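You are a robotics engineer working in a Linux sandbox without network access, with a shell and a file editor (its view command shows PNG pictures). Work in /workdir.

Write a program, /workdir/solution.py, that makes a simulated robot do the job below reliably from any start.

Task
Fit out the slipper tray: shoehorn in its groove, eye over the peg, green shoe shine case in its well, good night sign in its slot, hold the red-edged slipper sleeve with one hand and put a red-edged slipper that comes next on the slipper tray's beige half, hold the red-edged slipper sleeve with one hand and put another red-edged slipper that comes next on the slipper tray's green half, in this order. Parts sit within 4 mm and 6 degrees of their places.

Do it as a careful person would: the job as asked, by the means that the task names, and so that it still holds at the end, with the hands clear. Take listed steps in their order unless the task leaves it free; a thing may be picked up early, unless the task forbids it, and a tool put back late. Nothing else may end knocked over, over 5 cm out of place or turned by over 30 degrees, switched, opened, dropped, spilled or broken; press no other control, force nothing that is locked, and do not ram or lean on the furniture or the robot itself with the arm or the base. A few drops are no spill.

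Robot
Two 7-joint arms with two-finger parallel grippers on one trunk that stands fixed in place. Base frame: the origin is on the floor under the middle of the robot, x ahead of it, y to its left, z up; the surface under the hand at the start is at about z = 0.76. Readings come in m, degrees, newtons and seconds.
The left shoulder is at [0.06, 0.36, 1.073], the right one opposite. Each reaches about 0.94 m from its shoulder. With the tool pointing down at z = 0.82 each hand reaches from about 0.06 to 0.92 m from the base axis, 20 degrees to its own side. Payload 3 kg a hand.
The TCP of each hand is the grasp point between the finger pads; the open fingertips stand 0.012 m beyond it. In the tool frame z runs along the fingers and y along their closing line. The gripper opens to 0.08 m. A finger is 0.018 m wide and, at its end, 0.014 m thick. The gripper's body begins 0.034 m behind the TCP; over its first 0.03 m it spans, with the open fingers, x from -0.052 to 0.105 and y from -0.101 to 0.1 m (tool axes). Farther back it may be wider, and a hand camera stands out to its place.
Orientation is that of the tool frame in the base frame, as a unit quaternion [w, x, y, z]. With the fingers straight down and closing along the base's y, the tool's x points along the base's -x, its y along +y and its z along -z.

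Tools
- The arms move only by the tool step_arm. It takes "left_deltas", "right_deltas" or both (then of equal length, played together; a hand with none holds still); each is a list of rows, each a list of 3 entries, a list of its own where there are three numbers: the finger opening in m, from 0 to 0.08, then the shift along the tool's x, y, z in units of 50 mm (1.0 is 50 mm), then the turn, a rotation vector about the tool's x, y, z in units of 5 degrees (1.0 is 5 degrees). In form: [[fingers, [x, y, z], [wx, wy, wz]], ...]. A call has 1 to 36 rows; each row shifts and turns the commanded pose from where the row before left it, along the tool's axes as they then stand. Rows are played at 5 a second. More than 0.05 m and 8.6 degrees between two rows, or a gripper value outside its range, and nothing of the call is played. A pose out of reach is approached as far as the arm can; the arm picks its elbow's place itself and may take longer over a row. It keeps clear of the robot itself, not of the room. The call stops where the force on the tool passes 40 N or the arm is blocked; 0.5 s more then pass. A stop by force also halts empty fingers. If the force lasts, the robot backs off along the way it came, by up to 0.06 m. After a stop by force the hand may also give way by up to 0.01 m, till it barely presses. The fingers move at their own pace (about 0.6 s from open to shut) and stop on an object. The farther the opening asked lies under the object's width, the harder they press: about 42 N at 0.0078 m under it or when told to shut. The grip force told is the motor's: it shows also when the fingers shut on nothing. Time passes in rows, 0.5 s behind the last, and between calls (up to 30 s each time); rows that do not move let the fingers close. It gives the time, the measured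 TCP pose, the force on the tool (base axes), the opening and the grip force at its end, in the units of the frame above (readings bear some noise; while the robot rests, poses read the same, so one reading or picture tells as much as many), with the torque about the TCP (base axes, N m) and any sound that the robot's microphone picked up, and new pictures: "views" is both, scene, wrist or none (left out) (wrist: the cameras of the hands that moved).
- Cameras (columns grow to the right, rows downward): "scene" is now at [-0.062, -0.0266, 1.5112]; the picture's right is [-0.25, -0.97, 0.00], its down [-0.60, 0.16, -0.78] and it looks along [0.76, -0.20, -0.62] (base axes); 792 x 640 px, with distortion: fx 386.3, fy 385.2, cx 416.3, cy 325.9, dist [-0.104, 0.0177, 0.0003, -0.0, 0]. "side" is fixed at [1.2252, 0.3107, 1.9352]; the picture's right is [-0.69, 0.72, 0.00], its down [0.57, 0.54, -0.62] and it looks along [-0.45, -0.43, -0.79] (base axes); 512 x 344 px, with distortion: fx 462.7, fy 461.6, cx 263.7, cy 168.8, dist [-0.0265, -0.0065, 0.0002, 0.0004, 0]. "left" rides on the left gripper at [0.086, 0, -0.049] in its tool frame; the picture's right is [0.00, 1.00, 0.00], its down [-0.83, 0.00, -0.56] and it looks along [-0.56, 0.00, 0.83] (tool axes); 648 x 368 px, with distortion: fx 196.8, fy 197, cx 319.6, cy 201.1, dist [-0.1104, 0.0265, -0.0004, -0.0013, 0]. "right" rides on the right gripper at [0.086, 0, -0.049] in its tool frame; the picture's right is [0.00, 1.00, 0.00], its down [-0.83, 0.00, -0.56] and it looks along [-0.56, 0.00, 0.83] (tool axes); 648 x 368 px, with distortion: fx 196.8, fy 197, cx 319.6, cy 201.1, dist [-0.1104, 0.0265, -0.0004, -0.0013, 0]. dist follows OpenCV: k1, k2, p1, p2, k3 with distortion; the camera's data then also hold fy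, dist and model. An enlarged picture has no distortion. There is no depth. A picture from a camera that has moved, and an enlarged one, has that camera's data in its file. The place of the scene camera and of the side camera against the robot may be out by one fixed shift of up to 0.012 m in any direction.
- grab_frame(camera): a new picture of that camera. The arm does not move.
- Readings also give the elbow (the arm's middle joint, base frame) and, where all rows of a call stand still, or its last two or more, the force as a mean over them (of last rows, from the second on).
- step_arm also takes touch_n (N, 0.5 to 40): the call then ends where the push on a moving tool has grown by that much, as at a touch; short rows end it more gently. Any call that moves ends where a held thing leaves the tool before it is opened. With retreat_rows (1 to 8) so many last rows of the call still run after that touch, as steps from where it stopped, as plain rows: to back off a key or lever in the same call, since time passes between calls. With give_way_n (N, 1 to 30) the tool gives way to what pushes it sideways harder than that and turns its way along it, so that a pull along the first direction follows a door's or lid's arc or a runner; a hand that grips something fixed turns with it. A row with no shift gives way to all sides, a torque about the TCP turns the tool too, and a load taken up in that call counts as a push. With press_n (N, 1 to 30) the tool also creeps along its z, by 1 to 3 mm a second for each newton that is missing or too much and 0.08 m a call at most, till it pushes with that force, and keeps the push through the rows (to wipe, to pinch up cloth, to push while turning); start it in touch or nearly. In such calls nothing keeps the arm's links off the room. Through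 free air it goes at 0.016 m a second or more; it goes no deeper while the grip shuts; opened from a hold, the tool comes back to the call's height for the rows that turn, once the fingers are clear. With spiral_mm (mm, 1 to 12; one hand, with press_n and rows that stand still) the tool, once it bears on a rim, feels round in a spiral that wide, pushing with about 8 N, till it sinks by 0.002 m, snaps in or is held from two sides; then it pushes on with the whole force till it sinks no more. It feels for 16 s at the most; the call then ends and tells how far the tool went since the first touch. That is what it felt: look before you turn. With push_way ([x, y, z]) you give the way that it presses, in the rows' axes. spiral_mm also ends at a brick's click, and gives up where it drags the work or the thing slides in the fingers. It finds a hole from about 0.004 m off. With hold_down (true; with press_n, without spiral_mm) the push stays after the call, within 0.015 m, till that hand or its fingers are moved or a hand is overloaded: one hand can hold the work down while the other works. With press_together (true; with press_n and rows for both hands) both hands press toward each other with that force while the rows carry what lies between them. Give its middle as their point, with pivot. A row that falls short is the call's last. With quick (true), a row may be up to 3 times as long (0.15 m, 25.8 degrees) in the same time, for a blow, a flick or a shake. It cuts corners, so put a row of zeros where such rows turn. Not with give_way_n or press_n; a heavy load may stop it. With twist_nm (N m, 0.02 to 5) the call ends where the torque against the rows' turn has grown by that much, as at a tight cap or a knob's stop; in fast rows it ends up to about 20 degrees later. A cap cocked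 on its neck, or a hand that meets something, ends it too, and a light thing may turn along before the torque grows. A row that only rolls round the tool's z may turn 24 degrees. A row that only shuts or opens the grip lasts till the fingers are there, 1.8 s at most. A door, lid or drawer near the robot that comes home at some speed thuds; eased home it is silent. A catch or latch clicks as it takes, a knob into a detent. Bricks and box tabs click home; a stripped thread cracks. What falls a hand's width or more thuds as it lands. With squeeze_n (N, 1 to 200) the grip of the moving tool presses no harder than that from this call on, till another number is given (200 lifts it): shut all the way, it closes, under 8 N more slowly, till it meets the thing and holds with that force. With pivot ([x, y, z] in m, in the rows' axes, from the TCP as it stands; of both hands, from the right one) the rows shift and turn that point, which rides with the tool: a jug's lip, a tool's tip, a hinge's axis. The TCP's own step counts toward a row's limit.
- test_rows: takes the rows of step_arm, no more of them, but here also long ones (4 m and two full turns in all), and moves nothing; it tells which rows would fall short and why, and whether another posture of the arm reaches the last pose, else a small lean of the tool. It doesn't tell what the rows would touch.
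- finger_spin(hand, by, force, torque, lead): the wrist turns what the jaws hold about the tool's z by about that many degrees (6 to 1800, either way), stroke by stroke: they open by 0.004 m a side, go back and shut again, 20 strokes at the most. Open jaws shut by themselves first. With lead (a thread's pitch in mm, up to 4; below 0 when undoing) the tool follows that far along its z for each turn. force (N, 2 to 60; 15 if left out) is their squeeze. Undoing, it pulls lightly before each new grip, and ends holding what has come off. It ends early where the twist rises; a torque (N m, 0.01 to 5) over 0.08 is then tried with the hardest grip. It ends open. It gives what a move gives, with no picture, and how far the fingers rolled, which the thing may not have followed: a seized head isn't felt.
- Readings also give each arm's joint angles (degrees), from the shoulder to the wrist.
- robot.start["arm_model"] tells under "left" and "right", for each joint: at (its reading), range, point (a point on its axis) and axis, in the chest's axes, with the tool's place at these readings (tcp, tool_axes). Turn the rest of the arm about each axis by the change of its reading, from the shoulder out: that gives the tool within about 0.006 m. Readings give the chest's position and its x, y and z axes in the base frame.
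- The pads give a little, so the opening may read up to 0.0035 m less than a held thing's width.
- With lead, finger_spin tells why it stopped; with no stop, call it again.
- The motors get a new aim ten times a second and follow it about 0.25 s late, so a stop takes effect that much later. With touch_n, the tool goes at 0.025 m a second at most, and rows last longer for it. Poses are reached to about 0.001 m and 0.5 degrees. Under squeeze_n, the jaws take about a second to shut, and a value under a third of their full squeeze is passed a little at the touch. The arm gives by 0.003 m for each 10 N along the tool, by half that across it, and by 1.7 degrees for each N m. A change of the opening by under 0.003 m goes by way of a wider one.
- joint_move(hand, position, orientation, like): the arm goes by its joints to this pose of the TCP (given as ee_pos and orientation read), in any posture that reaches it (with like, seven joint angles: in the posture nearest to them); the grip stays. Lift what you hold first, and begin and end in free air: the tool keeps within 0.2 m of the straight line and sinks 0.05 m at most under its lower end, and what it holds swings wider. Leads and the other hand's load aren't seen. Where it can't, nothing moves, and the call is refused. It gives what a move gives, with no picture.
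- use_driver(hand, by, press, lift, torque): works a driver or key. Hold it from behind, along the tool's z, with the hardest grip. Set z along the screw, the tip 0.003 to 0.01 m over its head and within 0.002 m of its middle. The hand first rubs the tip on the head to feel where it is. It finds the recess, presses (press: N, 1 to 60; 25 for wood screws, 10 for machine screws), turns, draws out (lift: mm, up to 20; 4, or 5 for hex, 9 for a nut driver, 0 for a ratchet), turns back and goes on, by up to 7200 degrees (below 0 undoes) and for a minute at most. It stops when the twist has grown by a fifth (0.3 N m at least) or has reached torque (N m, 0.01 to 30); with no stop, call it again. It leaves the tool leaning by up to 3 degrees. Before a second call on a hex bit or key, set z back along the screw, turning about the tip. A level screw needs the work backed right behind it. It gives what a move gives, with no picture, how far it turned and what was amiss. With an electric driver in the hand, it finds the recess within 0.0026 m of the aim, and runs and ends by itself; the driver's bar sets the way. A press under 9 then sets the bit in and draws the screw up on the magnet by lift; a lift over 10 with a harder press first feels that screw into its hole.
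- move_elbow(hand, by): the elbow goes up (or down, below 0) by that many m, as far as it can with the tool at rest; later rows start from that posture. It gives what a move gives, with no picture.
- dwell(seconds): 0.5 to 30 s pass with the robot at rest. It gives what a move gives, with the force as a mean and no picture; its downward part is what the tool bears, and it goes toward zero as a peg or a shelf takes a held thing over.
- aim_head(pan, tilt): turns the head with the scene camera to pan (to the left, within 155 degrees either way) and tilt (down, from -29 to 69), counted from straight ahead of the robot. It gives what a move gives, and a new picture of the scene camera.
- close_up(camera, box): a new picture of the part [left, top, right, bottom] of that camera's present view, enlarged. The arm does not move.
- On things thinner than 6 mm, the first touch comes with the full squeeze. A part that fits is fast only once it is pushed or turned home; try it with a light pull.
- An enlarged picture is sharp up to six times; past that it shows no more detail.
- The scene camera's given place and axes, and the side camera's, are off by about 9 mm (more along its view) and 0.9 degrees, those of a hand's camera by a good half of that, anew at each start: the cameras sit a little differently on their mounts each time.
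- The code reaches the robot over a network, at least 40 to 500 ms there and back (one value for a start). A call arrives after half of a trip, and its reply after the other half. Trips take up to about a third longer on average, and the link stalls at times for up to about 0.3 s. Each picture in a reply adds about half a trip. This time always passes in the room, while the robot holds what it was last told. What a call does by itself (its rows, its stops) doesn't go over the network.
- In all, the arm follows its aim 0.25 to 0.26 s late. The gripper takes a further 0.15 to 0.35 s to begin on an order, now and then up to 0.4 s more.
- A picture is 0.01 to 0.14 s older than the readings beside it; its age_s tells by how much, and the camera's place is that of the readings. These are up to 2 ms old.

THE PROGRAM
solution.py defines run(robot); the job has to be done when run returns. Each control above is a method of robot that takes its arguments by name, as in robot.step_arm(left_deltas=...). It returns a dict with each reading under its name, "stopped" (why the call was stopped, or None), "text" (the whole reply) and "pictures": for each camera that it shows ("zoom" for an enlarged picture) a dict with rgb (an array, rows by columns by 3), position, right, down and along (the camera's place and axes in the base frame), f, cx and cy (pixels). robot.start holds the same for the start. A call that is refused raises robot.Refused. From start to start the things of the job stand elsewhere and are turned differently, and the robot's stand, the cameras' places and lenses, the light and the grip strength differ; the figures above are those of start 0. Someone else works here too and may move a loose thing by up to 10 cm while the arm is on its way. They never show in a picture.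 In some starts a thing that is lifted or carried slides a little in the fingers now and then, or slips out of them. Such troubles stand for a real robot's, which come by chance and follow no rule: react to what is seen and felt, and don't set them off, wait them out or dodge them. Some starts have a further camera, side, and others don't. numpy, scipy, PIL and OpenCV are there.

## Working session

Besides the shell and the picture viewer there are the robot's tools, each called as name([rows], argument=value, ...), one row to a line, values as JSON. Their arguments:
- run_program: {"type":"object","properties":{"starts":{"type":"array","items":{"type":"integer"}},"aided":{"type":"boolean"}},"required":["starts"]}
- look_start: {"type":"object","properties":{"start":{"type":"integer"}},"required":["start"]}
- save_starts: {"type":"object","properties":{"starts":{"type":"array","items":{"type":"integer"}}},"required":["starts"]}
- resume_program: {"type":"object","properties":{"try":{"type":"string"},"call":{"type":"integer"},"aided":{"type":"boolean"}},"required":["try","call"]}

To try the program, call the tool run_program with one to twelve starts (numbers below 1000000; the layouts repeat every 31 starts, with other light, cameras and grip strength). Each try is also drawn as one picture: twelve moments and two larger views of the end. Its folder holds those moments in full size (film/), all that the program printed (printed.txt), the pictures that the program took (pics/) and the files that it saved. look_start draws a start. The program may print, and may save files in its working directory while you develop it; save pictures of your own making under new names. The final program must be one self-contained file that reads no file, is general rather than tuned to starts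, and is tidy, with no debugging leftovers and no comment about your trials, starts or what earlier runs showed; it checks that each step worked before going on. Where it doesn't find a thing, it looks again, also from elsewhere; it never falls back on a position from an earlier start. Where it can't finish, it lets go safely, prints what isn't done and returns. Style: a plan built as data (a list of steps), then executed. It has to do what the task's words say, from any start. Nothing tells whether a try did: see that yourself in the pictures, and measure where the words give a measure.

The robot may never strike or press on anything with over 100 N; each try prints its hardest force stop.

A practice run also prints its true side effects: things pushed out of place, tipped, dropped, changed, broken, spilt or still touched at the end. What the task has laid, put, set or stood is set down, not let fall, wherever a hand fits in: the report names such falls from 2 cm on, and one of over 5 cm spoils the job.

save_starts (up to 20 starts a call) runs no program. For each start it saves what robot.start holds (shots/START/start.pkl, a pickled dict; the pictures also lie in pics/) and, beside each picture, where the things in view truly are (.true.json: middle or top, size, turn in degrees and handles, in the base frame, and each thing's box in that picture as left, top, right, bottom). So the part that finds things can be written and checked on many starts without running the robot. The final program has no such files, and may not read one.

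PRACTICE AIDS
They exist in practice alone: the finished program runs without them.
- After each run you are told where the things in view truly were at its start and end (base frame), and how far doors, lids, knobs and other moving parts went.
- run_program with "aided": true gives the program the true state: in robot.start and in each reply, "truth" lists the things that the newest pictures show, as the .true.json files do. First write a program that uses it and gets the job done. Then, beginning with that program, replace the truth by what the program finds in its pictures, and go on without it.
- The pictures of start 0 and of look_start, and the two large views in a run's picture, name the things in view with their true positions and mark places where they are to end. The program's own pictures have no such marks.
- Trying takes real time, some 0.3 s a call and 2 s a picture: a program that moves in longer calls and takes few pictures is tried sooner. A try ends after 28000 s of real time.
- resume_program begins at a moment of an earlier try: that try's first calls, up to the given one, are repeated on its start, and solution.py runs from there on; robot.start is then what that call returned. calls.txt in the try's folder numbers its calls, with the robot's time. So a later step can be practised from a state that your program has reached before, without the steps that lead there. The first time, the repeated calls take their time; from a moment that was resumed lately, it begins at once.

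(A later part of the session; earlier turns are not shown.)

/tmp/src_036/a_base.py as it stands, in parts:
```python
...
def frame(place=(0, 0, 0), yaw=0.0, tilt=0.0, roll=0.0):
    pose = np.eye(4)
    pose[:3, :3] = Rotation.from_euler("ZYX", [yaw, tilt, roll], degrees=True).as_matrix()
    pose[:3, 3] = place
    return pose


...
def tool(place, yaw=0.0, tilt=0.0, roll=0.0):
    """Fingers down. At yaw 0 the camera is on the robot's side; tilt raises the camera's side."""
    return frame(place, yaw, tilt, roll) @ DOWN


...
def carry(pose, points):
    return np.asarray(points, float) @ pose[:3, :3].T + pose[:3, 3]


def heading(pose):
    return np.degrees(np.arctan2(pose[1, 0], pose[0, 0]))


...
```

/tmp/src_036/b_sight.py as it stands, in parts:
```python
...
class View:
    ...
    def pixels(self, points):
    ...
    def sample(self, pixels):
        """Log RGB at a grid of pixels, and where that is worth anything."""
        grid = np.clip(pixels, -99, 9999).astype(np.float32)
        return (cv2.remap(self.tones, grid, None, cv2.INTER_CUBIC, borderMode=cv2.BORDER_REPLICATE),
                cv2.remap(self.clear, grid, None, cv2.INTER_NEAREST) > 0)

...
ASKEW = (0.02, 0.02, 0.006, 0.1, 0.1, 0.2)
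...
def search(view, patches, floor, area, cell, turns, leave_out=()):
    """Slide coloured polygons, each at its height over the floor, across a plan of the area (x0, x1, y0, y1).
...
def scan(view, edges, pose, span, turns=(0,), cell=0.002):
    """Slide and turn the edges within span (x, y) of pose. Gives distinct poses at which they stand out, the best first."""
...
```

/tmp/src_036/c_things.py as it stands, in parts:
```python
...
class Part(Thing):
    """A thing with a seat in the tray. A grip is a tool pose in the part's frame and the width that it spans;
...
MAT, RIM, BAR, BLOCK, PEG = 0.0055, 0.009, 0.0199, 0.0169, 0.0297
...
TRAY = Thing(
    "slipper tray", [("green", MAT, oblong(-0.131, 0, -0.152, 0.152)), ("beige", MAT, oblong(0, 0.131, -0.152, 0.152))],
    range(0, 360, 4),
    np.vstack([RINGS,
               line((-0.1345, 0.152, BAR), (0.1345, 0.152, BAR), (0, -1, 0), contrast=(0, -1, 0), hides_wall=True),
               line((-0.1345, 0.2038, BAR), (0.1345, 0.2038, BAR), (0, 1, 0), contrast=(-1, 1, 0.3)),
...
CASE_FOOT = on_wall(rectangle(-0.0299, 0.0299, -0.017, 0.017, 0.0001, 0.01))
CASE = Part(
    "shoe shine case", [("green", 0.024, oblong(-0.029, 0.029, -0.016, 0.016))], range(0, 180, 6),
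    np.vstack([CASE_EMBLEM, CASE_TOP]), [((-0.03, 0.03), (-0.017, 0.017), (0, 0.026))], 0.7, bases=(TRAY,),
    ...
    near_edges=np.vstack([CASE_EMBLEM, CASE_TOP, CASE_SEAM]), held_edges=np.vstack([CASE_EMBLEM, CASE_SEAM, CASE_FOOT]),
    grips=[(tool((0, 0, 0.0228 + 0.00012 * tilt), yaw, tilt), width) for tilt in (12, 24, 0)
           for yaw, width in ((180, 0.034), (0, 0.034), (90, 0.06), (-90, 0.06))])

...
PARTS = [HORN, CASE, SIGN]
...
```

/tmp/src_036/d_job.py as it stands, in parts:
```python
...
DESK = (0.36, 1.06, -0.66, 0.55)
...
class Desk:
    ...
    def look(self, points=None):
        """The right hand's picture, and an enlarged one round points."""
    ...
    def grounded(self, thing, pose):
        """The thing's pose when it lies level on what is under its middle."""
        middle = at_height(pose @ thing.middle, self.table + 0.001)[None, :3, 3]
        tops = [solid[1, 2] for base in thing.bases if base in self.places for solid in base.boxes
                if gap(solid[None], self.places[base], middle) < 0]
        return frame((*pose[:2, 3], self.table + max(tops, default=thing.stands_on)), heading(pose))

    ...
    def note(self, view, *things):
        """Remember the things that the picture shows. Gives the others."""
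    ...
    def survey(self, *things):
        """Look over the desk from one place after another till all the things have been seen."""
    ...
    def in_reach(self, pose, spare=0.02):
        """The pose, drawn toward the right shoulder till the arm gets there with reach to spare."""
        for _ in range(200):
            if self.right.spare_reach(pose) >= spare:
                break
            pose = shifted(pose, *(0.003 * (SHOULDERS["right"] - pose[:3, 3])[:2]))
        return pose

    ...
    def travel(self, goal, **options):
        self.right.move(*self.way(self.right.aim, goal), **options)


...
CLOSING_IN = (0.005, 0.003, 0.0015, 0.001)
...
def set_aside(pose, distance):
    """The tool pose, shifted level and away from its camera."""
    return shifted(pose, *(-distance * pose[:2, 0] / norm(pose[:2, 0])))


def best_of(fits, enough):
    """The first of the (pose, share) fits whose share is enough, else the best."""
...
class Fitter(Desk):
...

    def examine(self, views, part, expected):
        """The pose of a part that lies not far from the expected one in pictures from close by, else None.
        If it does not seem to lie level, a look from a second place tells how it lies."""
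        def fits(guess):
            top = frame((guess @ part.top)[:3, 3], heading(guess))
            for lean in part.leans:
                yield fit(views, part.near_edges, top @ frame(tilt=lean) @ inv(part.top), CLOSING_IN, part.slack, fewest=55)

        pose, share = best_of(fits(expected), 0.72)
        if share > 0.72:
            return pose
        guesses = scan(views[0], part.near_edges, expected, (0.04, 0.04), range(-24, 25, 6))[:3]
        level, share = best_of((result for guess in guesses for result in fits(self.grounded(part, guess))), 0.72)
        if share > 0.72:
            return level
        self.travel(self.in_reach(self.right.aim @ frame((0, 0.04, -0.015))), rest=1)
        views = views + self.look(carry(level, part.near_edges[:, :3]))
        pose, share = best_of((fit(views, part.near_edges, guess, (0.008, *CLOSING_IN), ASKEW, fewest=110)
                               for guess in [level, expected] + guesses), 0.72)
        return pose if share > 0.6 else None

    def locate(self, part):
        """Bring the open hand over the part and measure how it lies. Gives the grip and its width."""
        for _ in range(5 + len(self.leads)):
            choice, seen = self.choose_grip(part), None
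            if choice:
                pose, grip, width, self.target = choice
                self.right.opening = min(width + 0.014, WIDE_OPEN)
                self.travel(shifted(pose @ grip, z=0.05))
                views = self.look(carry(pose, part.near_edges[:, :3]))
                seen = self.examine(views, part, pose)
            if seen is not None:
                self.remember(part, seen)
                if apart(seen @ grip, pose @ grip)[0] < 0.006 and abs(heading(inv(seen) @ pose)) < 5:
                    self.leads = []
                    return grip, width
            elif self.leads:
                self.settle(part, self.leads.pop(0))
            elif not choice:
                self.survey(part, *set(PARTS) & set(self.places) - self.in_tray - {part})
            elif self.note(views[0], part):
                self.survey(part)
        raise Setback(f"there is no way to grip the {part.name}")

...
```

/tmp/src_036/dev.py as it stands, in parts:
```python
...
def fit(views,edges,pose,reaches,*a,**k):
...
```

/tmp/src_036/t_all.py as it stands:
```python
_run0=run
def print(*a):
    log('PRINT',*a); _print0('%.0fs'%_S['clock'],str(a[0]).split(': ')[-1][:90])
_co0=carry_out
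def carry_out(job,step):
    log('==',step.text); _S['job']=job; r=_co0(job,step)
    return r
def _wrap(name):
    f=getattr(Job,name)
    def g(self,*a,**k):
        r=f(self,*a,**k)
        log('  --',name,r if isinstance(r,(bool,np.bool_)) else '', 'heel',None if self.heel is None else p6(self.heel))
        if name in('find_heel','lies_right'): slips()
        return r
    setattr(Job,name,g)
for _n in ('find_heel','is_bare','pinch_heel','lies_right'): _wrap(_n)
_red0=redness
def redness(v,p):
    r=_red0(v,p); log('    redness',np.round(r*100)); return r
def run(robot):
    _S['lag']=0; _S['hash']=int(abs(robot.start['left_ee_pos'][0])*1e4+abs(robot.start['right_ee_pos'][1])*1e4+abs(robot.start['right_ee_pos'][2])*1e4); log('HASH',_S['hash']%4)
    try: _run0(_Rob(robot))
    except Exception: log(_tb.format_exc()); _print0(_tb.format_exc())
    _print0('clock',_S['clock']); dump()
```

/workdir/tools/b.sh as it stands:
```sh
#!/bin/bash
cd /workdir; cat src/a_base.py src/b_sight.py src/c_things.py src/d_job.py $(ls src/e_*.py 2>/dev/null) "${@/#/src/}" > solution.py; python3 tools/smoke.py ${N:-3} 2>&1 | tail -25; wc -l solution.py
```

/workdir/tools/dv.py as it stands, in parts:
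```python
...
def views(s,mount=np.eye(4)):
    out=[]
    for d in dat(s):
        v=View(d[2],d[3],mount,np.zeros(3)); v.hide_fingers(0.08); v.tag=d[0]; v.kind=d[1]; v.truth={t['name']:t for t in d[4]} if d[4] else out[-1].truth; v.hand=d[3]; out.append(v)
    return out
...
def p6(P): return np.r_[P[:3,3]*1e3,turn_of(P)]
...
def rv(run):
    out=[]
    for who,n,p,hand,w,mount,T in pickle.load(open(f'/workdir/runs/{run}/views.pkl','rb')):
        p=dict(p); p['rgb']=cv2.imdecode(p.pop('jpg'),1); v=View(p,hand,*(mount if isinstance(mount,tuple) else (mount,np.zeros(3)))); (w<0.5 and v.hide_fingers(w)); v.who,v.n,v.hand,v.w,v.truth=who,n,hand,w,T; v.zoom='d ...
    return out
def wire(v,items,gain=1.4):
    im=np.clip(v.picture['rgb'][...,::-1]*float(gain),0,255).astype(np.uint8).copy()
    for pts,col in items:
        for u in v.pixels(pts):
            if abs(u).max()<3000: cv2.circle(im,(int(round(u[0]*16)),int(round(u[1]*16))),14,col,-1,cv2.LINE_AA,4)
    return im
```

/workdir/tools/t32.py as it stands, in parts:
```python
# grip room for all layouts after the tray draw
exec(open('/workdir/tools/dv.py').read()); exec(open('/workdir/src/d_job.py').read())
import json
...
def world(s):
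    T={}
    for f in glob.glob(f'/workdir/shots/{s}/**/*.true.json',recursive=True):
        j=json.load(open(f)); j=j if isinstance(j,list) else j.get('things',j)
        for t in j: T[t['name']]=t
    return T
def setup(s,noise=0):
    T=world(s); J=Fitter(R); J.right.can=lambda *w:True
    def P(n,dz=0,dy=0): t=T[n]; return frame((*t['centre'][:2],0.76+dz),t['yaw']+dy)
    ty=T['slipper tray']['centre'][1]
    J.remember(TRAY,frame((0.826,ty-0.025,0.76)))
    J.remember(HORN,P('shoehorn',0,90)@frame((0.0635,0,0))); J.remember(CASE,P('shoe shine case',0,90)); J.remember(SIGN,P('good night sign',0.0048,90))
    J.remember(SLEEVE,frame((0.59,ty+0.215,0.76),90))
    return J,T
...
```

```bash
cd /workdir && sed -i "s/j=j if isinstance(j,list) else j.get('things',j)/j=j['things']/; s/ty=T\['slipper tray'\]\['centre'\]\[1\]/ty=T[\"slipper tray's green half\"]['top'][1]+0.025/" tools/t32.py && sed -i "s#glob.glob(f'/workdir/shots/{s}/\*\*/\*.true.json',recursive=True)#glob.glob(f'/workdir/shots/{s}/pics/*.true.json')#" tools/t32.py && python3 tools/t32.py
```

```text
 0 draw 40  | seat  w22 [-95  25   0] room  17 | seat  w34 [60 12  0] room   6 | seat  w70 [158  40   0] room  14
 1 draw 34 s | STAGE w22 [-110    0    8] room   5 | seat  w60 [14 12  0] room   7 | seat  w70 [161  40   0] room  15
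 2 draw 36 s | seat  w22 [95 25  0] room   9 | seat  w34 [-24  12   0] room  14 | seat  w70 [195  40   0] room   9
 3 draw 41 n | seat  w22 [66 25  0] room  30 | seat  w34 [134  12   0] room  24 | seat  w70 [192  40   0] room   7
 4 draw 41 s | STAGE w22 [-112    0    0] room  11 | seat  w60 [13 12  0] room   7 | seat  w70 [190  40   0] room  11
 5 draw 41 n | seat  w22 [-89  25   0] room   3 | seat  w34 [94 12  0] room  -2 | seat  w70 [182  40   0] room  13
 6 draw 41 ns | seat  w22 [-102   25    0] room   2 | seat  w60 [79 24  0] room   2 | seat  w70 [180  40   0] room  15
 7 draw 41 ns | seat  w22 [-97  25   0] room   8 | seat  w60 [-23  12   0] room   3 | seat  w70 [183  40   0] room   6
 8 draw 36  | STAGE w22 [-89   0   8] room   5 | seat  w34 [-47  12   0] room   8 | seat  w70 [170  40   0] room  14
 9 draw 40 ns | seat  w22 [-57  25   0] room   3 | seat  w34 [-26  12   0] room   3 | seat  w70 [206  40   0] room  15
10 draw 36  | seat  w22 [-90  25   0] room   2 | seat  w34 [235  12   0] room  15 | seat  w70 [204  40   0] room  15
11 draw 40 on | seat  w22 [189  25   0] room   3 | seat  w34 [-9 12  0] room  16 | seat  w70 [208  40   0] room  15
12 draw 40 n | seat  w22 [-15  25   0] room   2 | seat  w34 [40 12  0] room   6 | seat  w70 [176  40   0] room  15
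13 draw 40 ns | STAGE w22 [-75   0   8] room   5 | seat  w34 [188  12   0] room   3 | seat  w70 [173  40   0] room  15
14 draw 41  | seat  w22 [-90  25   0] room  12 | seat  w34 [95 12  0] room  17 | seat  w70 [167  40   0] room  15
15 draw 41 ns | STAGE w22 [-87   0   8] room   7 | seat  w60 [-7 12  0] room   9 | seat  w70 [200  40   0] room  15
16 draw 41 ns | seat  w22 [212  25   0] room  46 | seat  w60 [-4 12  0] room  11 | seat  w70 [167  40   0] room   7
17 draw 34 n | seat  w22 [208  25   0] room  27 | seat  w34 [-45  12   0] room   7 | seat  w70 [170  40   0] room  14
18 draw 36 n | seat  w22 [99 25  0] room  16 | seat  w34 [-18  12   0] room   8 | seat  w70 [164  40   0] room  15
19 draw 41 s | seat  w22 [-86  25   0] room  14 | seat  w34 [141  12   0] room   6 | seat  w70 [171  40   0] room  15
20 draw 41 s | STAGE w22 [-76   0   8] room   9 | seat  w34 [193  24   0] room   9 | seat  w70 [178  40   0] room   8
21 draw 36 ns | seat  w22 [55 25  0] room   5 | seat  w34 [73 12  0] room   2 | seat  w70 [195  40   0] room  15
22 draw 41 n | seat  w22 [-99  25   0] room   9 | seat  w60 [58 12  0] room  12 | seat  w70 [202  40   0] room  15
23 draw 40 n | seat  w22 [191  25   0] room  35 | seat  w34 [-44  12   0] room   5 | seat  w70 [174  40   0] room  15
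24 draw 36  | seat  w22 [-69  25   0] room   3 | seat  w34 [213  12   0] room  67 | seat  w70 [202  40   0] room  14
25 draw 40 n | seat  w22 [164  25   0] room  11 | seat  w34 [-66  12   0] room   9 | seat  w70 [177  40   0] room  14
26 draw 34  | seat  w22 [-106   25    0] room  21 | seat  w34 [-51  12   0] room  12 | seat  w70 [185  40   0] room  14
27 draw 34 ns | seat  w22 [-76  25   0] room  11 | seat  w34 [ 7 12  0] room   7 | seat  w70 [200  40   0] room  15
28 draw 41 n | seat  w22 [103  25   0] room   2 | seat  w60 [138  12   0] room   2 | seat  w70 [178  40   0] room  14
29 draw 41  | seat  w22 [-98  25   0] room   5 | seat  w60 [-29  12   0] room  11 | seat  w70 [188  40   0] room  15
30 draw 34  | seat  w22 [42 25  0] room   6 | seat  w34 [73 12  0] room  38 | seat  w70 [179  40   0] room  15
```

```bash
cd /workdir && for r in runs/0{1[5-9],2,3[0-3]}*; do [ -f $r/log.txt ] && grep -H -E "STOP.*(left the tool|held thing)" $r/log.txt | sed -e 's/ q \[[^]]*\]//' -e 's/  */ /g' -e 's,runs/,,' -e 's,/log.txt,,' -e 's/ F \[[^]]*\]//' -e 's/STOP.*//' | cut -c1-140; done; ls runs | cut -c1-3 | uniq -c | tr '\n' ' '
```

```text
015_start19:
017_start14:
018_start14:
018_start14:
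018_start14:
022_start0: 99.8 #54 move<travel<insert r 11 [ 756.8 -144.9 822.6 -0.6 12.1 0.1] w9.6 
022_start11: 75.3 #45 move<travel<insert r 9 [ 515.3 -257.4 808.7 171.2 12. 0. ] w0.0 
024_start13: 101.6 #59 move<nudge<run r 3 [588.2 -41. 784. 89.5 -0.1 0.2] w38.0 
027_start18: 181.1 #114 move<draw_out<lay_slipper r 9 [ 586. -142.5 853. 88.4 -0.3 0.2] w1.8/51.2 
028_start14: 39.3 #16 move<run<<module> l 4 [589.6 358.3 838.6 -89.5 -0.1 -0.1] w1.1/0.2 
028_start18: 58.8 #29 move<run<<module> l 4 [590. 254.4 844.6 -90. 0.2 -0.1] w1.0/0.0 
030_start14: 226.4 #119 move<nudge<run l 3 [592.1 335.5 815.4 -90.6 0.4 0.2] w0.2/0.0 g25/24 
031_start31: 73.8 #36 move<travel<insert r 36 [ 780.8 -165.5 830.9 129.6 24.6 0.2] w79.9/0.3 g0/28 
031_start44: 199.8 #133 move<_spread<lay_slipper r 10 [ 851.4 -481.6 822. 88.7 4.4 -1. ] w1.4/24.2 g36/0 
031_start49: 62.8 #36 move<travel<insert r 14 [ 559.4 -128.8 795.2 99.6 25.3 -0. ] w79.9/0.0 g0/17 
031_start52: 220.0 #138 grip<pinch_heel<g r 4 [ 855.4 -408. 783.6 88.7 -0.2 0. ] w1.6/0.6 g29/3 
031_start59: 267.9 #156 move<_spread<lay_slipper r 10 [ 837. -346.9 839.5 88.1 6.2 0.2] w1.7/24.6 g4/0 
032_start47: 344.3 #223 move<lead<_bth r 21 [ 698.5 -261.6 948.5 88.6 20. 0.4] w1.9/47.9 g5/0 
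033_start0: 70.4 #36 _drop_move<travel<insert r 29 [ 550.1 -229.8 830.4 -41.8 24.8 -0.5] w80.1/0.1 g0/20 
033_start11: 83.6 #54 move<_drop_move<travel r 11 [ 705.9 -244.5 830.3 190.6 24.4 0.1] w80.0/0.0 g0/26 
033_start11: 131.0 #76 move<_drop_move<travel r 13 [ 670.9 -271.4 830.3 190.1 24.5 -0. ] w80.0/0.1 g0/26 
033_start5: 108.8 #86 _drop_move<travel<insert r 13 [536.7 24.2 837.4 93.8 11.9 -0.1] w80.0/0.0 g0/33 
      1 004       1 005       1 006       1 007       6 008       4 009       1 010       3 011       1 012       3 013       1 014       1 015       1 016       1 017       1 018      10 019       4 020       6 021       6 022       2 023       4 024       4 025       4 026       3 027       2 028       2 029       2 030      12 031      12 032       8 033       4 034       4 035       6 036 
```

```bash
cd /workdir && python3 - <<'E'
import re
p='src/d_job.py'; s=open(p).read()
a=s.index('    def examine(self'); b=s.index('    def locate(self')
s=s[:a]+'''    def examine(self, views, part, expected):
        """The pose of a part that lies not far from the expected one in pictures from close by, else None.
        If these do not settle it, a look from a second place tells how it lies."""
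        def guesses(view):
            yield expected
            for guess in scan(view, part.near_edges, expected, (0.04, 0.04), range(-24, 25, 6))[:3]:
                yield self.grounded(part, guess)

        def level_fit(pictures):
            tops = (frame((guess @ part.top)[:3, 3], heading(guess), lean)
                    for guess in guesses(pictures[0]) for lean in part.leans)
            return best_of((fit(pictures, part.near_edges, top @ inv(part.top), CLOSING_IN, part.slack, fewest=55)
                            for top in tops), 0.72)

        first, share = level_fit(views)
        if share > 0.72:
            return first
        self.travel(self.in_reach(set_aside(self.right.aim, -0.035) @ frame((0, 0.03, -0.01))), rest=1)
        further = self.look(carry(first, part.near_edges[:, :3]))
        pose, share = best_of((fit(views + further, part.near_edges, guess, (0.008, *CLOSING_IN), ASKEW, fewest=110)
                               for guess in (level_fit(further)[0], first, *guesses(views[0]))), 0.72)
        return pose if share > 0.6 else None

'''+s[b:]
s=s.replace("self.survey(part, *set(PARTS) & set(self.places) - self.in_tray - {part})","self.note(self.survey(part), *set(PARTS) & set(self.places) - self.in_tray - {part})")
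open(p,'w').write(s)
p='src/c_things.py'; s=open(p).read()
old='''    grips=[(tool((0, 0, 0.0228 + 0.00012 * tilt), yaw, tilt), width) for tilt in (12, 24, 0)
           for yaw, width in ((180, 0.034), (0, 0.034), (90, 0.06), (-90, 0.06))])'''
new='''    grips=[(tool((0, 0, 0.0228 + 0.00012 * tilt), yaw, tilt), width) for tilt in (12, 24, 0) for yaw, width in CASE_SPANS],
    spare_grips=[(tool((0, 0, 0.024), yaw, 0, roll), width) for roll in (7, -7) for yaw, width in CASE_SPANS],
    stages=[frame((0.045, -0.07, MAT))])'''
assert old in s; s=s.replace(old,new)
s=s.replace('CASE = Part(\n','CASE_SPANS = [(180, 0.034), (0, 0.034), (90, 0.06), (-90, 0.06)]\nCASE = Part(\n')
open(p,'w').write(s)
E
python3 tools/t32.py | grep -E "^( 5| 6|21|28| 9|13| 7) "; tools/b.sh dev.py t_all.py
```

```text
 5 draw 41 n | seat  w22 [-89  25   0] room   3 | STAGE w34 [94  0 -7] room   9 | seat  w70 [182  40   0] room  13
 6 draw 41 ns | seat  w22 [-102   25    0] room   2 | seat  w60 [79 24  0] room   2 | seat  w70 [180  40   0] room  15
 7 draw 41 ns | seat  w22 [-97  25   0] room   8 | seat  w60 [-23  12   0] room   3 | seat  w70 [183  40   0] room   6
 9 draw 40 ns | seat  w22 [-57  25   0] room   3 | seat  w34 [-26  12   0] room   3 | seat  w70 [206  40   0] room  15
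13 draw 40 ns | STAGE w22 [-75   0   8] room   5 | seat  w34 [188  12   0] room   3 | seat  w70 [173  40   0] room  15
21 draw 36 ns | seat  w22 [55 25  0] room   5 | seat  w34 [73 12  0] room   2 | seat  w70 [195  40   0] room  15
28 draw 41 n | seat  w22 [103  25   0] room   2 | seat  w60 [138  12   0] room   2 | seat  w70 [178  40   0] room  14
0 2 ['0s The slipper tray is fitted out.', 'clock 0.0']
1 2 ['0s The slipper tray is fitted out.']
2 3 ['0s The slipper tray is fitted out.']
1629 solution.py
```

run_program(starts=[67,68,83,90,78,75,80,76,71,63], aided=true)

```text
start 67: the program ran to its end; ended at 359 s after 223 calls; force stops 0; side effects: none; picture: runs/037_start67/film.png
truly, at the start (base frame, m): shoehorn middle [0.469, 0.039, 0.768], turned 1.0 degrees; shoe shine case middle [0.536, 0.024, 0.773], turned 4.0 degrees; good night sign middle [0.648, 0.0, 0.792], turned -88.0 degrees; red-edged slipper middle [0.59, 0.246, 0.773]; red-edged slipper sleeve middle [0.59, 0.224, 0.769]; slipper tray's beige half top [0.89, -0.174, 0.765], turned -90.0 degrees; red-edged slipper middle [0.59, 0.245, 0.764]; slipper tray's green half top [0.759, -0.174, 0.765], turned -90.0 degrees; sign holder middle [0.648, 0.0, 0.767], turned -88.0 degrees; coaster middle [0.76, 0.295, 0.763], turned -90.0 degrees; coaster middle [0.76, 0.42, 0.763], turned -90.0 degrees; slipper tray middle [0.834, -0.15, 0.775], turned -90.0 degrees; sponge middle [0.755, 0.13, 0.776]
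truly, at the end (base frame, m): shoehorn middle [0.831, 0.003, 0.78], turned -91.0 degrees; shoe shine case middle [0.752, -0.113, 0.778], turned 101.0 degrees; good night sign middle [0.632, 0.001, 0.792], turned -91.0 degrees; red-edged slipper middle [0.59, 0.246, 0.773]; red-edged slipper sleeve middle [0.59, 0.224, 0.769]; slipper tray's beige half top [0.852, -0.175, 0.765], turned -91.0 degrees; red-edged slipper middle [0.59, 0.245, 0.764]; slipper tray's green half top [0.721, -0.172, 0.765], turned -91.0 degrees; slipper sleeve middle [0.774, -0.509, 0.769]; grey-edged slipper middle [0.776, -0.53, 0.776]; grey-edged slipper middle [0.774, -0.531, 0.764]; coaster middle [0.76, 0.42, 0.763], turned -90.0 degrees; slipper tray middle [0.795, -0.15, 0.775], turned -91.0 degrees; coaster middle [0.76, 0.295, 0.763], turned -90.0 degrees
106s the held thing left the tool; the commanded pose is now the measured one
167s the shoe shine case is nowhere to be seen
204s the shoe shine case is nowhere to be seen
241s the shoe shine case is nowhere to be seen
278s the shoe shine case is nowhere to be seen
315s the shoe shine case is nowhere to be seen
352s the shoe shine case is nowhere to be seen
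352s Not done:
clock 358.8

start 68: the program ran to its end; ended at 487 s after 267 calls; force stops 0; side effects: none; picture: runs/037_start68/film.png
truly, at the start (base frame, m): shoehorn middle [0.528, -0.052, 0.768], turned -12.0 degrees; shoe shine case middle [0.626, -0.118, 0.773], turned -101.0 degrees; good night sign middle [0.655, -0.009, 0.792], turned -90.0 degrees; red-edged slipper middle [0.59, 0.246, 0.773]; red-edged slipper sleeve middle [0.59, 0.224, 0.769]; slipper tray's beige half top [0.89, -0.174, 0.765], turned -90.0 degrees; red-edged slipper middle [0.59, 0.245, 0.764]; slipper tray's green half top [0.759, -0.174, 0.765], turned -90.0 degrees; coaster middle [0.76, 0.295, 0.763], turned -90.0 degrees; sponge middle [0.755, 0.13, 0.776]; coaster middle [0.76, 0.42, 0.763], turned -90.0 degrees; sign holder middle [0.655, -0.009, 0.767], turned -90.0 degrees; slipper tray middle [0.834, -0.15, 0.775], turned -90.0 degrees; slipper sleeve middle [0.774, -0.509, 0.769]
truly, at the end (base frame, m): shoehorn middle [0.833, 0.003, 0.78], turned -91.0 degrees; shoe shine case middle [0.699, 0.004, 0.785], turned -91.0 degrees; good night sign middle [0.933, -0.177, 0.792], turned -91.0 degrees; red-edged slipper middle [0.854, -0.174, 0.769]; red-edged slipper sleeve middle [0.602, 0.242, 0.774]; slipper tray's beige half top [0.855, -0.176, 0.765], turned -91.0 degrees; red-edged slipper middle [0.723, -0.175, 0.769]; slipper tray's green half top [0.724, -0.174, 0.765], turned -91.0 degrees; coaster middle [0.76, 0.295, 0.763], turned -90.0 degrees; coaster middle [0.76, 0.42, 0.763], turned -90.0 degrees; slipper sleeve middle [0.774, -0.509, 0.769]; grey-edged slipper middle [0.776, -0.53, 0.776]; grey-edged slipper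 middle [0.774, -0.531, 0.764]; sponge middle [0.755, 0.13, 0.776]; slipper tray middle [0.799, -0.151, 0.775], turned -91.0 degrees; sign holder middle [0.638, -0.009, 0.767], turned -91.0 degrees
191s the sleeve is not in the left hand
254s the sleeve is not in the left hand
314s the sleeve is not in the left hand
473s The slipper tray is fitted out.
clock 486.5

start 83: the program ran to its end; ended at 79 s after 45 calls; force stops 0; side effects: none; picture: runs/037_start83/film.png
truly, at the start (base frame, m): shoehorn middle [0.501, -0.11, 0.768], turned 145.0 degrees; shoe shine case middle [0.634, -0.23, 0.773], turned 163.0 degrees; good night sign middle [0.628, -0.13, 0.792], turned -75.0 degrees; red-edged slipper middle [0.59, 0.146, 0.773]; red-edged slipper sleeve middle [0.59, 0.124, 0.769]; slipper tray's beige half top [0.89, -0.274, 0.765], turned -90.0 degrees; red-edged slipper middle [0.59, 0.145, 0.764]; slipper tray's green half top [0.759, -0.274, 0.765], turned -90.0 degrees; sign holder middle [0.628, -0.13, 0.767], turned -75.0 degrees; coaster middle [0.76, 0.195, 0.763], turned -90.0 degrees; sponge middle [0.755, 0.03, 0.776]; coaster middle [0.76, 0.32, 0.763], turned -90.0 degrees
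truly, at the end (base frame, m): shoehorn middle [0.501, -0.11, 0.768], turned 145.0 degrees; shoe shine case middle [0.634, -0.23, 0.773], turned 163.0 degrees; good night sign middle [0.628, -0.13, 0.792], turned -75.0 degrees; red-edged slipper middle [0.59, 0.146, 0.773]; red-edged slipper sleeve middle [0.59, 0.124, 0.769]; slipper tray's beige half top [0.89, -0.274, 0.765], turned -90.0 degrees; red-edged slipper middle [0.59, 0.145, 0.764]; slipper tray's green half top [0.759, -0.274, 0.765], turned -90.0 degrees; sign holder middle [0.628, -0.13, 0.767], turned -75.0 degrees; slipper tray middle [0.834, -0.25, 0.775], turned -90.0 degrees; coaster middle [0.76, 0.32, 0.763], turned -90.0 degrees; slipper sleeve middle [0.774, -0.609, 0.769]; grey-edged slipper middle [0.776, -0.63, 0.776]
18s the tray's emblems were not seen from enough sides
43s the tray's emblems were not seen from enough sides
68s the tray's emblems were not seen from enough sides
68s Not done:
clock 78.5

start 90: the program ran to its end; ended at 238 s after 156 calls; force stops 0; side effects: none; picture: runs/037_start90/film.png
truly, at the start (base frame, m): shoehorn middle [0.522, -0.013, 0.768], turned -167.0 degrees; shoe shine case middle [0.615, -0.215, 0.773], turned 138.0 degrees; good night sign middle [0.65, -0.008, 0.792], turned -92.0 degrees; red-edged slipper middle [0.59, 0.245, 0.764]; red-edged slipper sleeve middle [0.59, 0.224, 0.769]; slipper tray's beige half top [0.89, -0.174, 0.765], turned -90.0 degrees; red-edged slipper middle [0.59, 0.246, 0.773]; slipper tray's green half top [0.759, -0.174, 0.765], turned -90.0 degrees; coaster middle [0.76, 0.295, 0.763], turned -90.0 degrees; sponge middle [0.755, 0.13, 0.776]; sign holder middle [0.65, -0.008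, 0.767], turned -92.0 degrees; coaster middle [0.76, 0.42, 0.763], turned -90.0 degrees; slipper tray middle [0.834, -0.15, 0.775], turned -90.0 degrees
truly, at the end (base frame, m): shoehorn middle [0.831, 0.004, 0.78], turned -91.0 degrees; shoe shine case middle [0.698, 0.005, 0.785], turned 89.0 degrees; good night sign middle [0.932, -0.178, 0.792], turned -91.0 degrees; red-edged slipper middle [0.852, -0.175, 0.769]; red-edged slipper sleeve middle [0.595, 0.232, 0.773]; slipper tray's beige half top [0.853, -0.176, 0.765], turned -91.0 degrees; red-edged slipper middle [0.722, -0.173, 0.769]; slipper tray's green half top [0.722, -0.173, 0.765], turned -91.0 degrees; coaster middle [0.76, 0.295, 0.763], turned -90.0 degrees; coaster middle [0.76, 0.42, 0.763], turned -90.0 degrees; slipper sleeve middle [0.774, -0.509, 0.769]; grey-edged slipper middle [0.776, -0.53, 0.776]; grey-edged slipper middle [0.774, -0.531, 0.764]; sponge middle [0.755, 0.13, 0.776]; slipper tray middle [0.797, -0.151, 0.775], turned -91.0 degrees
225s The slipper tray is fitted out.
clock 237.9

start 78: the program ran to its end; ended at 172 s after 120 calls; force stops 0; side effects: none; picture: runs/037_start78/film.png
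truly, at the start (base frame, m): shoehorn middle [0.525, -0.149, 0.768], turned -58.0 degrees; shoe shine case middle [0.64, -0.145, 0.773], turned -4.0 degrees; good night sign middle [0.647, 0.009, 0.792], turned -103.0 degrees; red-edged slipper middle [0.59, 0.245, 0.764]; red-edged slipper sleeve middle [0.59, 0.224, 0.769]; slipper tray's beige half top [0.89, -0.174, 0.765], turned -90.0 degrees; red-edged slipper middle [0.59, 0.246, 0.773]; slipper tray's green half top [0.759, -0.174, 0.765], turned -90.0 degrees; coaster middle [0.76, 0.295, 0.763], turned -90.0 degrees; sign holder middle [0.647, 0.009, 0.767], turned -103.0 degrees; sponge middle [0.755, 0.13, 0.776]; slipper tray middle [0.834, -0.15, 0.775], turned -90.0 degrees; coaster middle [0.76, 0.42, 0.763], turned -90.0 degrees
truly, at the end (base frame, m): shoehorn middle [0.883, -0.012, 0.78], turned -97.0 degrees; shoe shine case middle [0.752, 0.005, 0.785], turned -98.0 degrees; good night sign middle [0.915, -0.194, 0.767], turned -105.0 degrees; red-edged slipper middle [0.59, 0.245, 0.764]; red-edged slipper sleeve middle [0.59, 0.224, 0.769]; slipper tray's beige half top [0.885, -0.191, 0.765], turned -98.0 degrees; red-edged slipper middle [0.59, 0.246, 0.773]; slipper tray's green half top [0.755, -0.174, 0.765], turned -98.0 degrees; slipper sleeve middle [0.774, -0.509, 0.769]; grey-edged slipper middle [0.776, -0.53, 0.776]; grey-edged slipper middle [0.774, -0.531, 0.764]; coaster middle [0.76, 0.42, 0.763], turned -90.0 degrees; coaster middle [0.76, 0.295, 0.763], turned -90.0 degrees
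135s out of reach
139s out of reach
144s out of reach
148s out of reach
152s out of reach
156s out of reach
160s out of reach
160s Not done:
clock 172.0

start 75: the program ran to its end; ended at 274 s after 174 calls; force stops 0; side effects: none; picture: runs/037_start75/film.png
truly, at the start (base frame, m): shoehorn middle [0.538, -0.203, 0.768], turned -165.0 degrees; shoe shine case middle [0.63, -0.301, 0.773], turned -82.0 degrees; good night sign middle [0.632, -0.166, 0.792], turned -97.0 degrees; red-edged slipper middle [0.59, 0.096, 0.773]; red-edged slipper sleeve middle [0.59, 0.074, 0.769]; slipper tray's beige half top [0.89, -0.324, 0.765], turned -90.0 degrees; red-edged slipper middle [0.59, 0.095, 0.764]; slipper tray's green half top [0.759, -0.324, 0.765], turned -90.0 degrees; coaster middle [0.76, 0.145, 0.763], turned -90.0 degrees; sponge middle [0.755, -0.02, 0.776]; coaster middle [0.76, 0.27, 0.763], turned -90.0 degrees; sign holder middle [0.632, -0.166, 0.767], turned -97.0 degrees
truly, at the end (base frame, m): shoehorn middle [0.833, -0.145, 0.78], turned -91.0 degrees; shoe shine case middle [0.7, -0.142, 0.785], turned -91.0 degrees; good night sign middle [0.933, -0.324, 0.792], turned -91.0 degrees; red-edged slipper middle [0.851, -0.319, 0.769]; red-edged slipper sleeve middle [0.59, 0.087, 0.774]; slipper tray's beige half top [0.855, -0.322, 0.765], turned -91.0 degrees; red-edged slipper middle [0.723, -0.317, 0.769]; slipper tray's green half top [0.724, -0.32, 0.765], turned -91.0 degrees; sign holder middle [0.632, -0.167, 0.767], turned -97.0 degrees; coaster middle [0.76, 0.145, 0.763], turned -90.0 degrees; coaster middle [0.76, 0.27, 0.763], turned -90.0 degrees; slipper tray middle [0.798, -0.297,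 0.775], turned -91.0 degrees; sponge middle [0.755, -0.02, 0.776]
262s The slipper tray is fitted out.
clock 273.7

start 80: the program ran to its end; ended at 536 s after 280 calls; force stops 0; side effects: none; picture: runs/037_start80/film.png
truly, at the start (base frame, m): shoehorn middle [0.556, -0.119, 0.768], turned -171.0 degrees; shoe shine case middle [0.601, -0.33, 0.773], turned 72.0 degrees; good night sign middle [0.638, -0.186, 0.792], turned -106.0 degrees; red-edged slipper middle [0.59, 0.145, 0.764]; red-edged slipper sleeve middle [0.59, 0.124, 0.769]; slipper tray's beige half top [0.89, -0.274, 0.765], turned -90.0 degrees; red-edged slipper middle [0.59, 0.146, 0.773]; slipper tray's green half top [0.759, -0.274, 0.765], turned -90.0 degrees; sign holder middle [0.638, -0.186, 0.767], turned -106.0 degrees; coaster middle [0.76, 0.195, 0.763], turned -90.0 degrees; sponge middle [0.755, 0.03, 0.776]; coaster middle [0.76, 0.32, 0.763], turned -90.0 degrees; slipper tray middle [0.834, -0.25, 0.775], turned -90.0 degrees
truly, at the end (base frame, m): shoehorn middle [0.838, -0.096, 0.78], turned -91.0 degrees; shoe shine case middle [0.704, -0.095, 0.785], turned 90.0 degrees; good night sign middle [0.937, -0.276, 0.792], turned -91.0 degrees; red-edged slipper middle [0.599, 0.112, 0.773]; red-edged slipper sleeve middle [0.587, 0.092, 0.771]; slipper tray's beige half top [0.859, -0.275, 0.765], turned -91.0 degrees; red-edged slipper middle [0.591, 0.099, 0.764]; slipper tray's green half top [0.728, -0.273, 0.765], turned -91.0 degrees; sign holder middle [0.633, -0.186, 0.767], turned -102.0 degrees; coaster middle [0.761, 0.195, 0.763], turned -90.0 degrees; coaster middle [0.76, 0.32, 0.763], turned -90.0 degrees; slipper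 tray middle [0.803, -0.25, 0.775], turned -91.0 degrees; sponge middle [0.755, 0.03, 0.776]; slipper sleeve middle [0.774, -0.609, 0.769]
225s the heel does not come out of the sleeve
248s the fingers did not close on the heel
309s the fingers did not close on the heel
354s the fingers did not close on the heel
414s the fingers did not close on the heel
458s the fingers did not close on the heel
519s the fingers did not close on the heel
519s Not done:
clock 535.6

start 76: the program ran to its end; ended at 283 s after 151 calls; force stops 0; side effects: none; picture: runs/037_start76/film.png
truly, at the start (base frame, m): shoehorn middle [0.488, -0.075, 0.768], turned 0.0 degrees; shoe shine case middle [0.546, -0.014, 0.773], turned 5.0 degrees; good night sign middle [0.614, -0.085, 0.792], turned -103.0 degrees; red-edged slipper middle [0.59, 0.246, 0.773]; red-edged slipper sleeve middle [0.59, 0.224, 0.769]; slipper tray's beige half top [0.89, -0.174, 0.765], turned -90.0 degrees; red-edged slipper middle [0.59, 0.245, 0.764]; slipper tray's green half top [0.759, -0.174, 0.765], turned -90.0 degrees; sign holder middle [0.614, -0.085, 0.767], turned -103.0 degrees; sponge middle [0.755, 0.13, 0.776]; slipper sleeve middle [0.774, -0.509, 0.769]; slipper tray middle [0.834, -0.15, 0.775], turned -90.0 degrees; grey-edged slipper middle [0.776, -0.53, 0.776]; grey-edged slipper middle [0.774, -0.53, 0.764]; coaster middle [0.76, 0.295, 0.763], turned -90.0 degrees
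truly, at the end (base frame, m): shoehorn middle [0.831, 0.003, 0.78], turned -91.0 degrees; shoe shine case middle [0.697, 0.005, 0.785], turned 89.0 degrees; good night sign middle [0.933, -0.175, 0.792], turned -90.0 degrees; red-edged slipper middle [0.853, -0.171, 0.769]; red-edged slipper sleeve middle [0.589, 0.232, 0.773]; slipper tray's beige half top [0.854, -0.174, 0.765], turned -91.0 degrees; red-edged slipper middle [0.722, -0.171, 0.769]; slipper tray's green half top [0.723, -0.173, 0.765], turned -91.0 degrees; coaster middle [0.76, 0.295, 0.763], turned -90.0 degrees; coaster middle [0.76, 0.42, 0.763], turned -90.0 degrees; sign holder middle [0.614, -0.085, 0.767], turned -103.0 degrees; slipper sleeve middle [0.774, -0.509, 0.769]; grey-edged slipper middle [0.776, -0.53, 0.776]; grey-edged slipper middle [0.774, -0.53, 0.764]; sponge middle [0.755, 0.13, 0.776]; slipper tray middle [0.798, -0.15, 0.775], turned -91.0 degrees
269s The slipper tray is fitted out.
clock 283.1

start 71: the program ran to its end; ended at 268 s after 155 calls; force stops 0; side effects: none; picture: runs/037_start71/film.png
truly, at the start (base frame, m): shoehorn middle [0.51, -0.294, 0.768], turned 33.0 degrees; shoe shine case middle [0.618, -0.265, 0.773], turned 64.0 degrees; good night sign middle [0.617, -0.157, 0.792], turned -64.0 degrees; red-edged slipper middle [0.59, 0.095, 0.764]; red-edged slipper sleeve middle [0.59, 0.074, 0.769]; slipper tray's beige half top [0.89, -0.324, 0.765], turned -90.0 degrees; red-edged slipper middle [0.59, 0.096, 0.773]; slipper tray's green half top [0.759, -0.324, 0.765], turned -90.0 degrees; coaster middle [0.76, 0.145, 0.763], turned -90.0 degrees; sponge middle [0.755, -0.02, 0.776]; coaster middle [0.76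, 0.27, 0.763], turned -90.0 degrees; sign holder middle [0.617, -0.157, 0.767], turned -64.0 degrees
truly, at the end (base frame, m): shoehorn middle [0.834, -0.145, 0.78], turned -91.0 degrees; shoe shine case middle [0.7, -0.144, 0.785], turned 89.0 degrees; good night sign middle [0.933, -0.325, 0.792], turned -91.0 degrees; red-edged slipper middle [0.855, -0.324, 0.769]; red-edged slipper sleeve middle [0.585, 0.082, 0.772]; slipper tray's beige half top [0.855, -0.324, 0.765], turned -91.0 degrees; red-edged slipper middle [0.724, -0.321, 0.769]; slipper tray's green half top [0.724, -0.322, 0.765], turned -91.0 degrees; sign holder middle [0.618, -0.158, 0.767], turned -64.0 degrees; coaster middle [0.76, 0.145, 0.763], turned -90.0 degrees; coaster middle [0.76, 0.27, 0.763], turned -90.0 degrees; slipper tray middle [0.799, -0.299, 0.775], turned -91.0 degrees; sponge middle [0.755, -0.02, 0.776]
256s The slipper tray is fitted out.
clock 267.8

start 63: the program ran to its end; ended at 268 s after 167 calls; force stops 0; side effects: none; picture: runs/037_start63/film.png
truly, at the start (base frame, m): shoehorn middle [0.496, -0.08, 0.768], turned -21.0 degrees; shoe shine case middle [0.633, -0.253, 0.773], turned 14.0 degrees; good night sign middle [0.594, -0.062, 0.792], turned -109.0 degrees; red-edged slipper middle [0.59, 0.195, 0.764]; red-edged slipper sleeve middle [0.59, 0.174, 0.769]; slipper tray's beige half top [0.89, -0.224, 0.765], turned -90.0 degrees; red-edged slipper middle [0.59, 0.196, 0.773]; slipper tray's green half top [0.759, -0.224, 0.765], turned -90.0 degrees; coaster middle [0.76, 0.245, 0.763], turned -90.0 degrees; coaster middle [0.76, 0.37, 0.763], turned -90.0 degrees; sponge middle [0.755, 0.08, 0.776]; sign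 holder middle [0.594, -0.062, 0.767], turned -109.0 degrees; slipper tray middle [0.834, -0.2, 0.775], turned -90.0 degrees
truly, at the end (base frame, m): shoehorn middle [0.84, -0.046, 0.78], turned -90.0 degrees; shoe shine case middle [0.706, -0.044, 0.785], turned 89.0 degrees; good night sign middle [0.943, -0.226, 0.792], turned -91.0 degrees; red-edged slipper middle [0.861, -0.223, 0.769]; red-edged slipper sleeve middle [0.591, 0.188, 0.773]; slipper tray's beige half top [0.861, -0.224, 0.765], turned -91.0 degrees; red-edged slipper middle [0.729, -0.223, 0.769]; slipper tray's green half top [0.73, -0.222, 0.765], turned -91.0 degrees; coaster middle [0.76, 0.245, 0.763], turned -90.0 degrees; coaster middle [0.76, 0.37, 0.763], turned -90.0 degrees; sign holder middle [0.594, -0.062, 0.767], turned -109.0 degrees; sponge middle [0.755, 0.08, 0.776]; slipper sleeve middle [0.774, -0.559, 0.769]; grey-edged slipper middle [0.776, -0.58, 0.776]; grey-edged slipper middle [0.774, -0.581, 0.764]; slipper tray middle [0.805, -0.199, 0.775], turned -91.0 degrees
256s The slipper tray is fitted out.
clock 268.0
```

```bash
cd /workdir && W=120 tools/s.sh 037_start83 "==" 16; cat > tools/t31.py <<'E'
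from dv import *
V=rv('037_start83')[:6]
ims=[wire(v,[],1.0) for v in V]
cv2.imwrite('view/a.png',np.vstack([np.hstack(ims[i:i+2]) for i in range(0,len(ims)-1,2)]))
exec(open('/workdir/src/d_job.py').read())
for v in V:
    T=frame((0.826,-0.275,0.76))
    t,_=v.sample(v.pixels(carry(T,[(0.066,0.06,0.005),(0.066,-0.06,0.005),(-0.066,0.06,0.005),(-0.066,-0.06,0.005),(-0.2,-0.1,0)]))[None]); t=t[0]
    out=[]
    for score,pose in search(v,TRAY.patches,0.76,DESK,TRAY.cell,TRAY.turns)[:2]:
        p,sh=fit([v],TRAY.edges,pose,(0.008,0.004,0.002),tolerance=0.0003); out.append((round(float(score),2),round(sh,2),p6(p)[[0,1,5]].round().tolist()))
    print(np.c_[t[:,1]-t[:,0],t[:,1]-t[:,2]].ravel(),out)
E
python3 tools/t31.py
```

```text
0.0 == find the slipper tray
2.2 #1 move<calibrate<carry_out l 7 [497.4 470.3 1079.2 0. -0.1 -0.1] F [-0.6, 0.1, 0.0] w79.7/80.0 g0/0 
4.0 #2 move<travel<survey r 5 [657.5 -200.5 1054.2 0. 22.1 0. ] F [0.6, 0.9, 0.4] w79.7/80.0 g0/0 
4.0 spot slipper tray [825.3 -278.5 759.9 -0. 0.1 0.1]
7.0 #4 move<travel<calibrate r 6 [763.1 -277.7 906.7 0.1 0.2 0.1] F [0.8, 0.4, -0.5] w79.7/80.0 g0/0 
10.6 #6 move<travel<calibrate r 13 [809.6 -306.2 926.5 89.8 9.9 -0. ] F [-0.2, 0.0, 0.6] w79.7/80.0 g0/0 
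13.2 #8 move<travel<calibrate r 8 [768.6 -236.2 885.3 135.1 42. 0.1] F [-0.3, -0.4, 0.7] w79.7/80.0 g0/0 
15.6 #10 move<travel<calibrate r 7 [783.4 -197.6 876.5 180. 26.2 0.1] F [0.0, -0.1, 0.5] w79.7/80.0 g0/0 
17.6 #12 move<travel<calibrate r 5 [783.1 -357.6 873.7 180. 26.1 0.1] F [0.5, 0.2, -0.2] w79.7/80.0 g0/0 
17.6 spot slipper tray [825.3 -278.5 759.9 -0. 0.1 0.1]
17.6 spot slipper tray None
17.6 spot slipper tray [824.7 -275.5 759.9 -0.1 -0. -0.2]
17.6 spot slipper tray None
17.6 spot slipper tray None
17.6 spot slipper tray None
17.6 PRINT find the slipper tray: the tray's emblems were not seen from enough sides
[-0.01  0.27 -0.01  0.26  0.32  0.18  0.32  0.17 -0.32  0.08] [(0.35, np.float64(0.77), [825.0, -278.0, 0.0]), (0.27, np.float64(0.29), [694.0, -277.0, 179.0])]
[-0.03  0.25 -0.01  0.26  0.35  0.19  0.3   0.17 -0.34  0.11] [(0.38, np.float64(0.44), [827.0, -273.0, -1.0]), (0.28, np.float64(0.3), [696.0, -276.0, 180.0])]
[-0.03  0.26 -0.01  0.25  0.33  0.19  0.29  0.16 -0.63  0.26] [(0.39, np.float64(0.57), [825.0, -275.0, -0.0]), (0.27, np.float64(0.32), [696.0, -274.0, -180.0])]
[-0.03  0.26 -0.02  0.26  0.32  0.18  0.3   0.16 -0.61  0.25] [(0.35, np.float64(0.41), [830.0, -264.0, 0.0]), (0.26, np.float64(0.3), [694.0, -267.0, 180.0])]
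[-0.03  0.26 -0.02  0.26  0.33  0.21  0.31  0.18  0.11 -0.01] [(0.35, np.float64(0.31), [823.0, -270.0, 0.0]), (0.22, np.float64(0.23), [693.0, -275.0, -175.0])]
[-0.02  0.26 -0.01  0.27  0.32  0.18  0.3   0.18 -0.63  0.23] [(0.35, np.float64(0.37), [828.0, -268.0, 0.0]), (0.23, np.float64(0.45), [691.0, -274.0, 180.0])]
```

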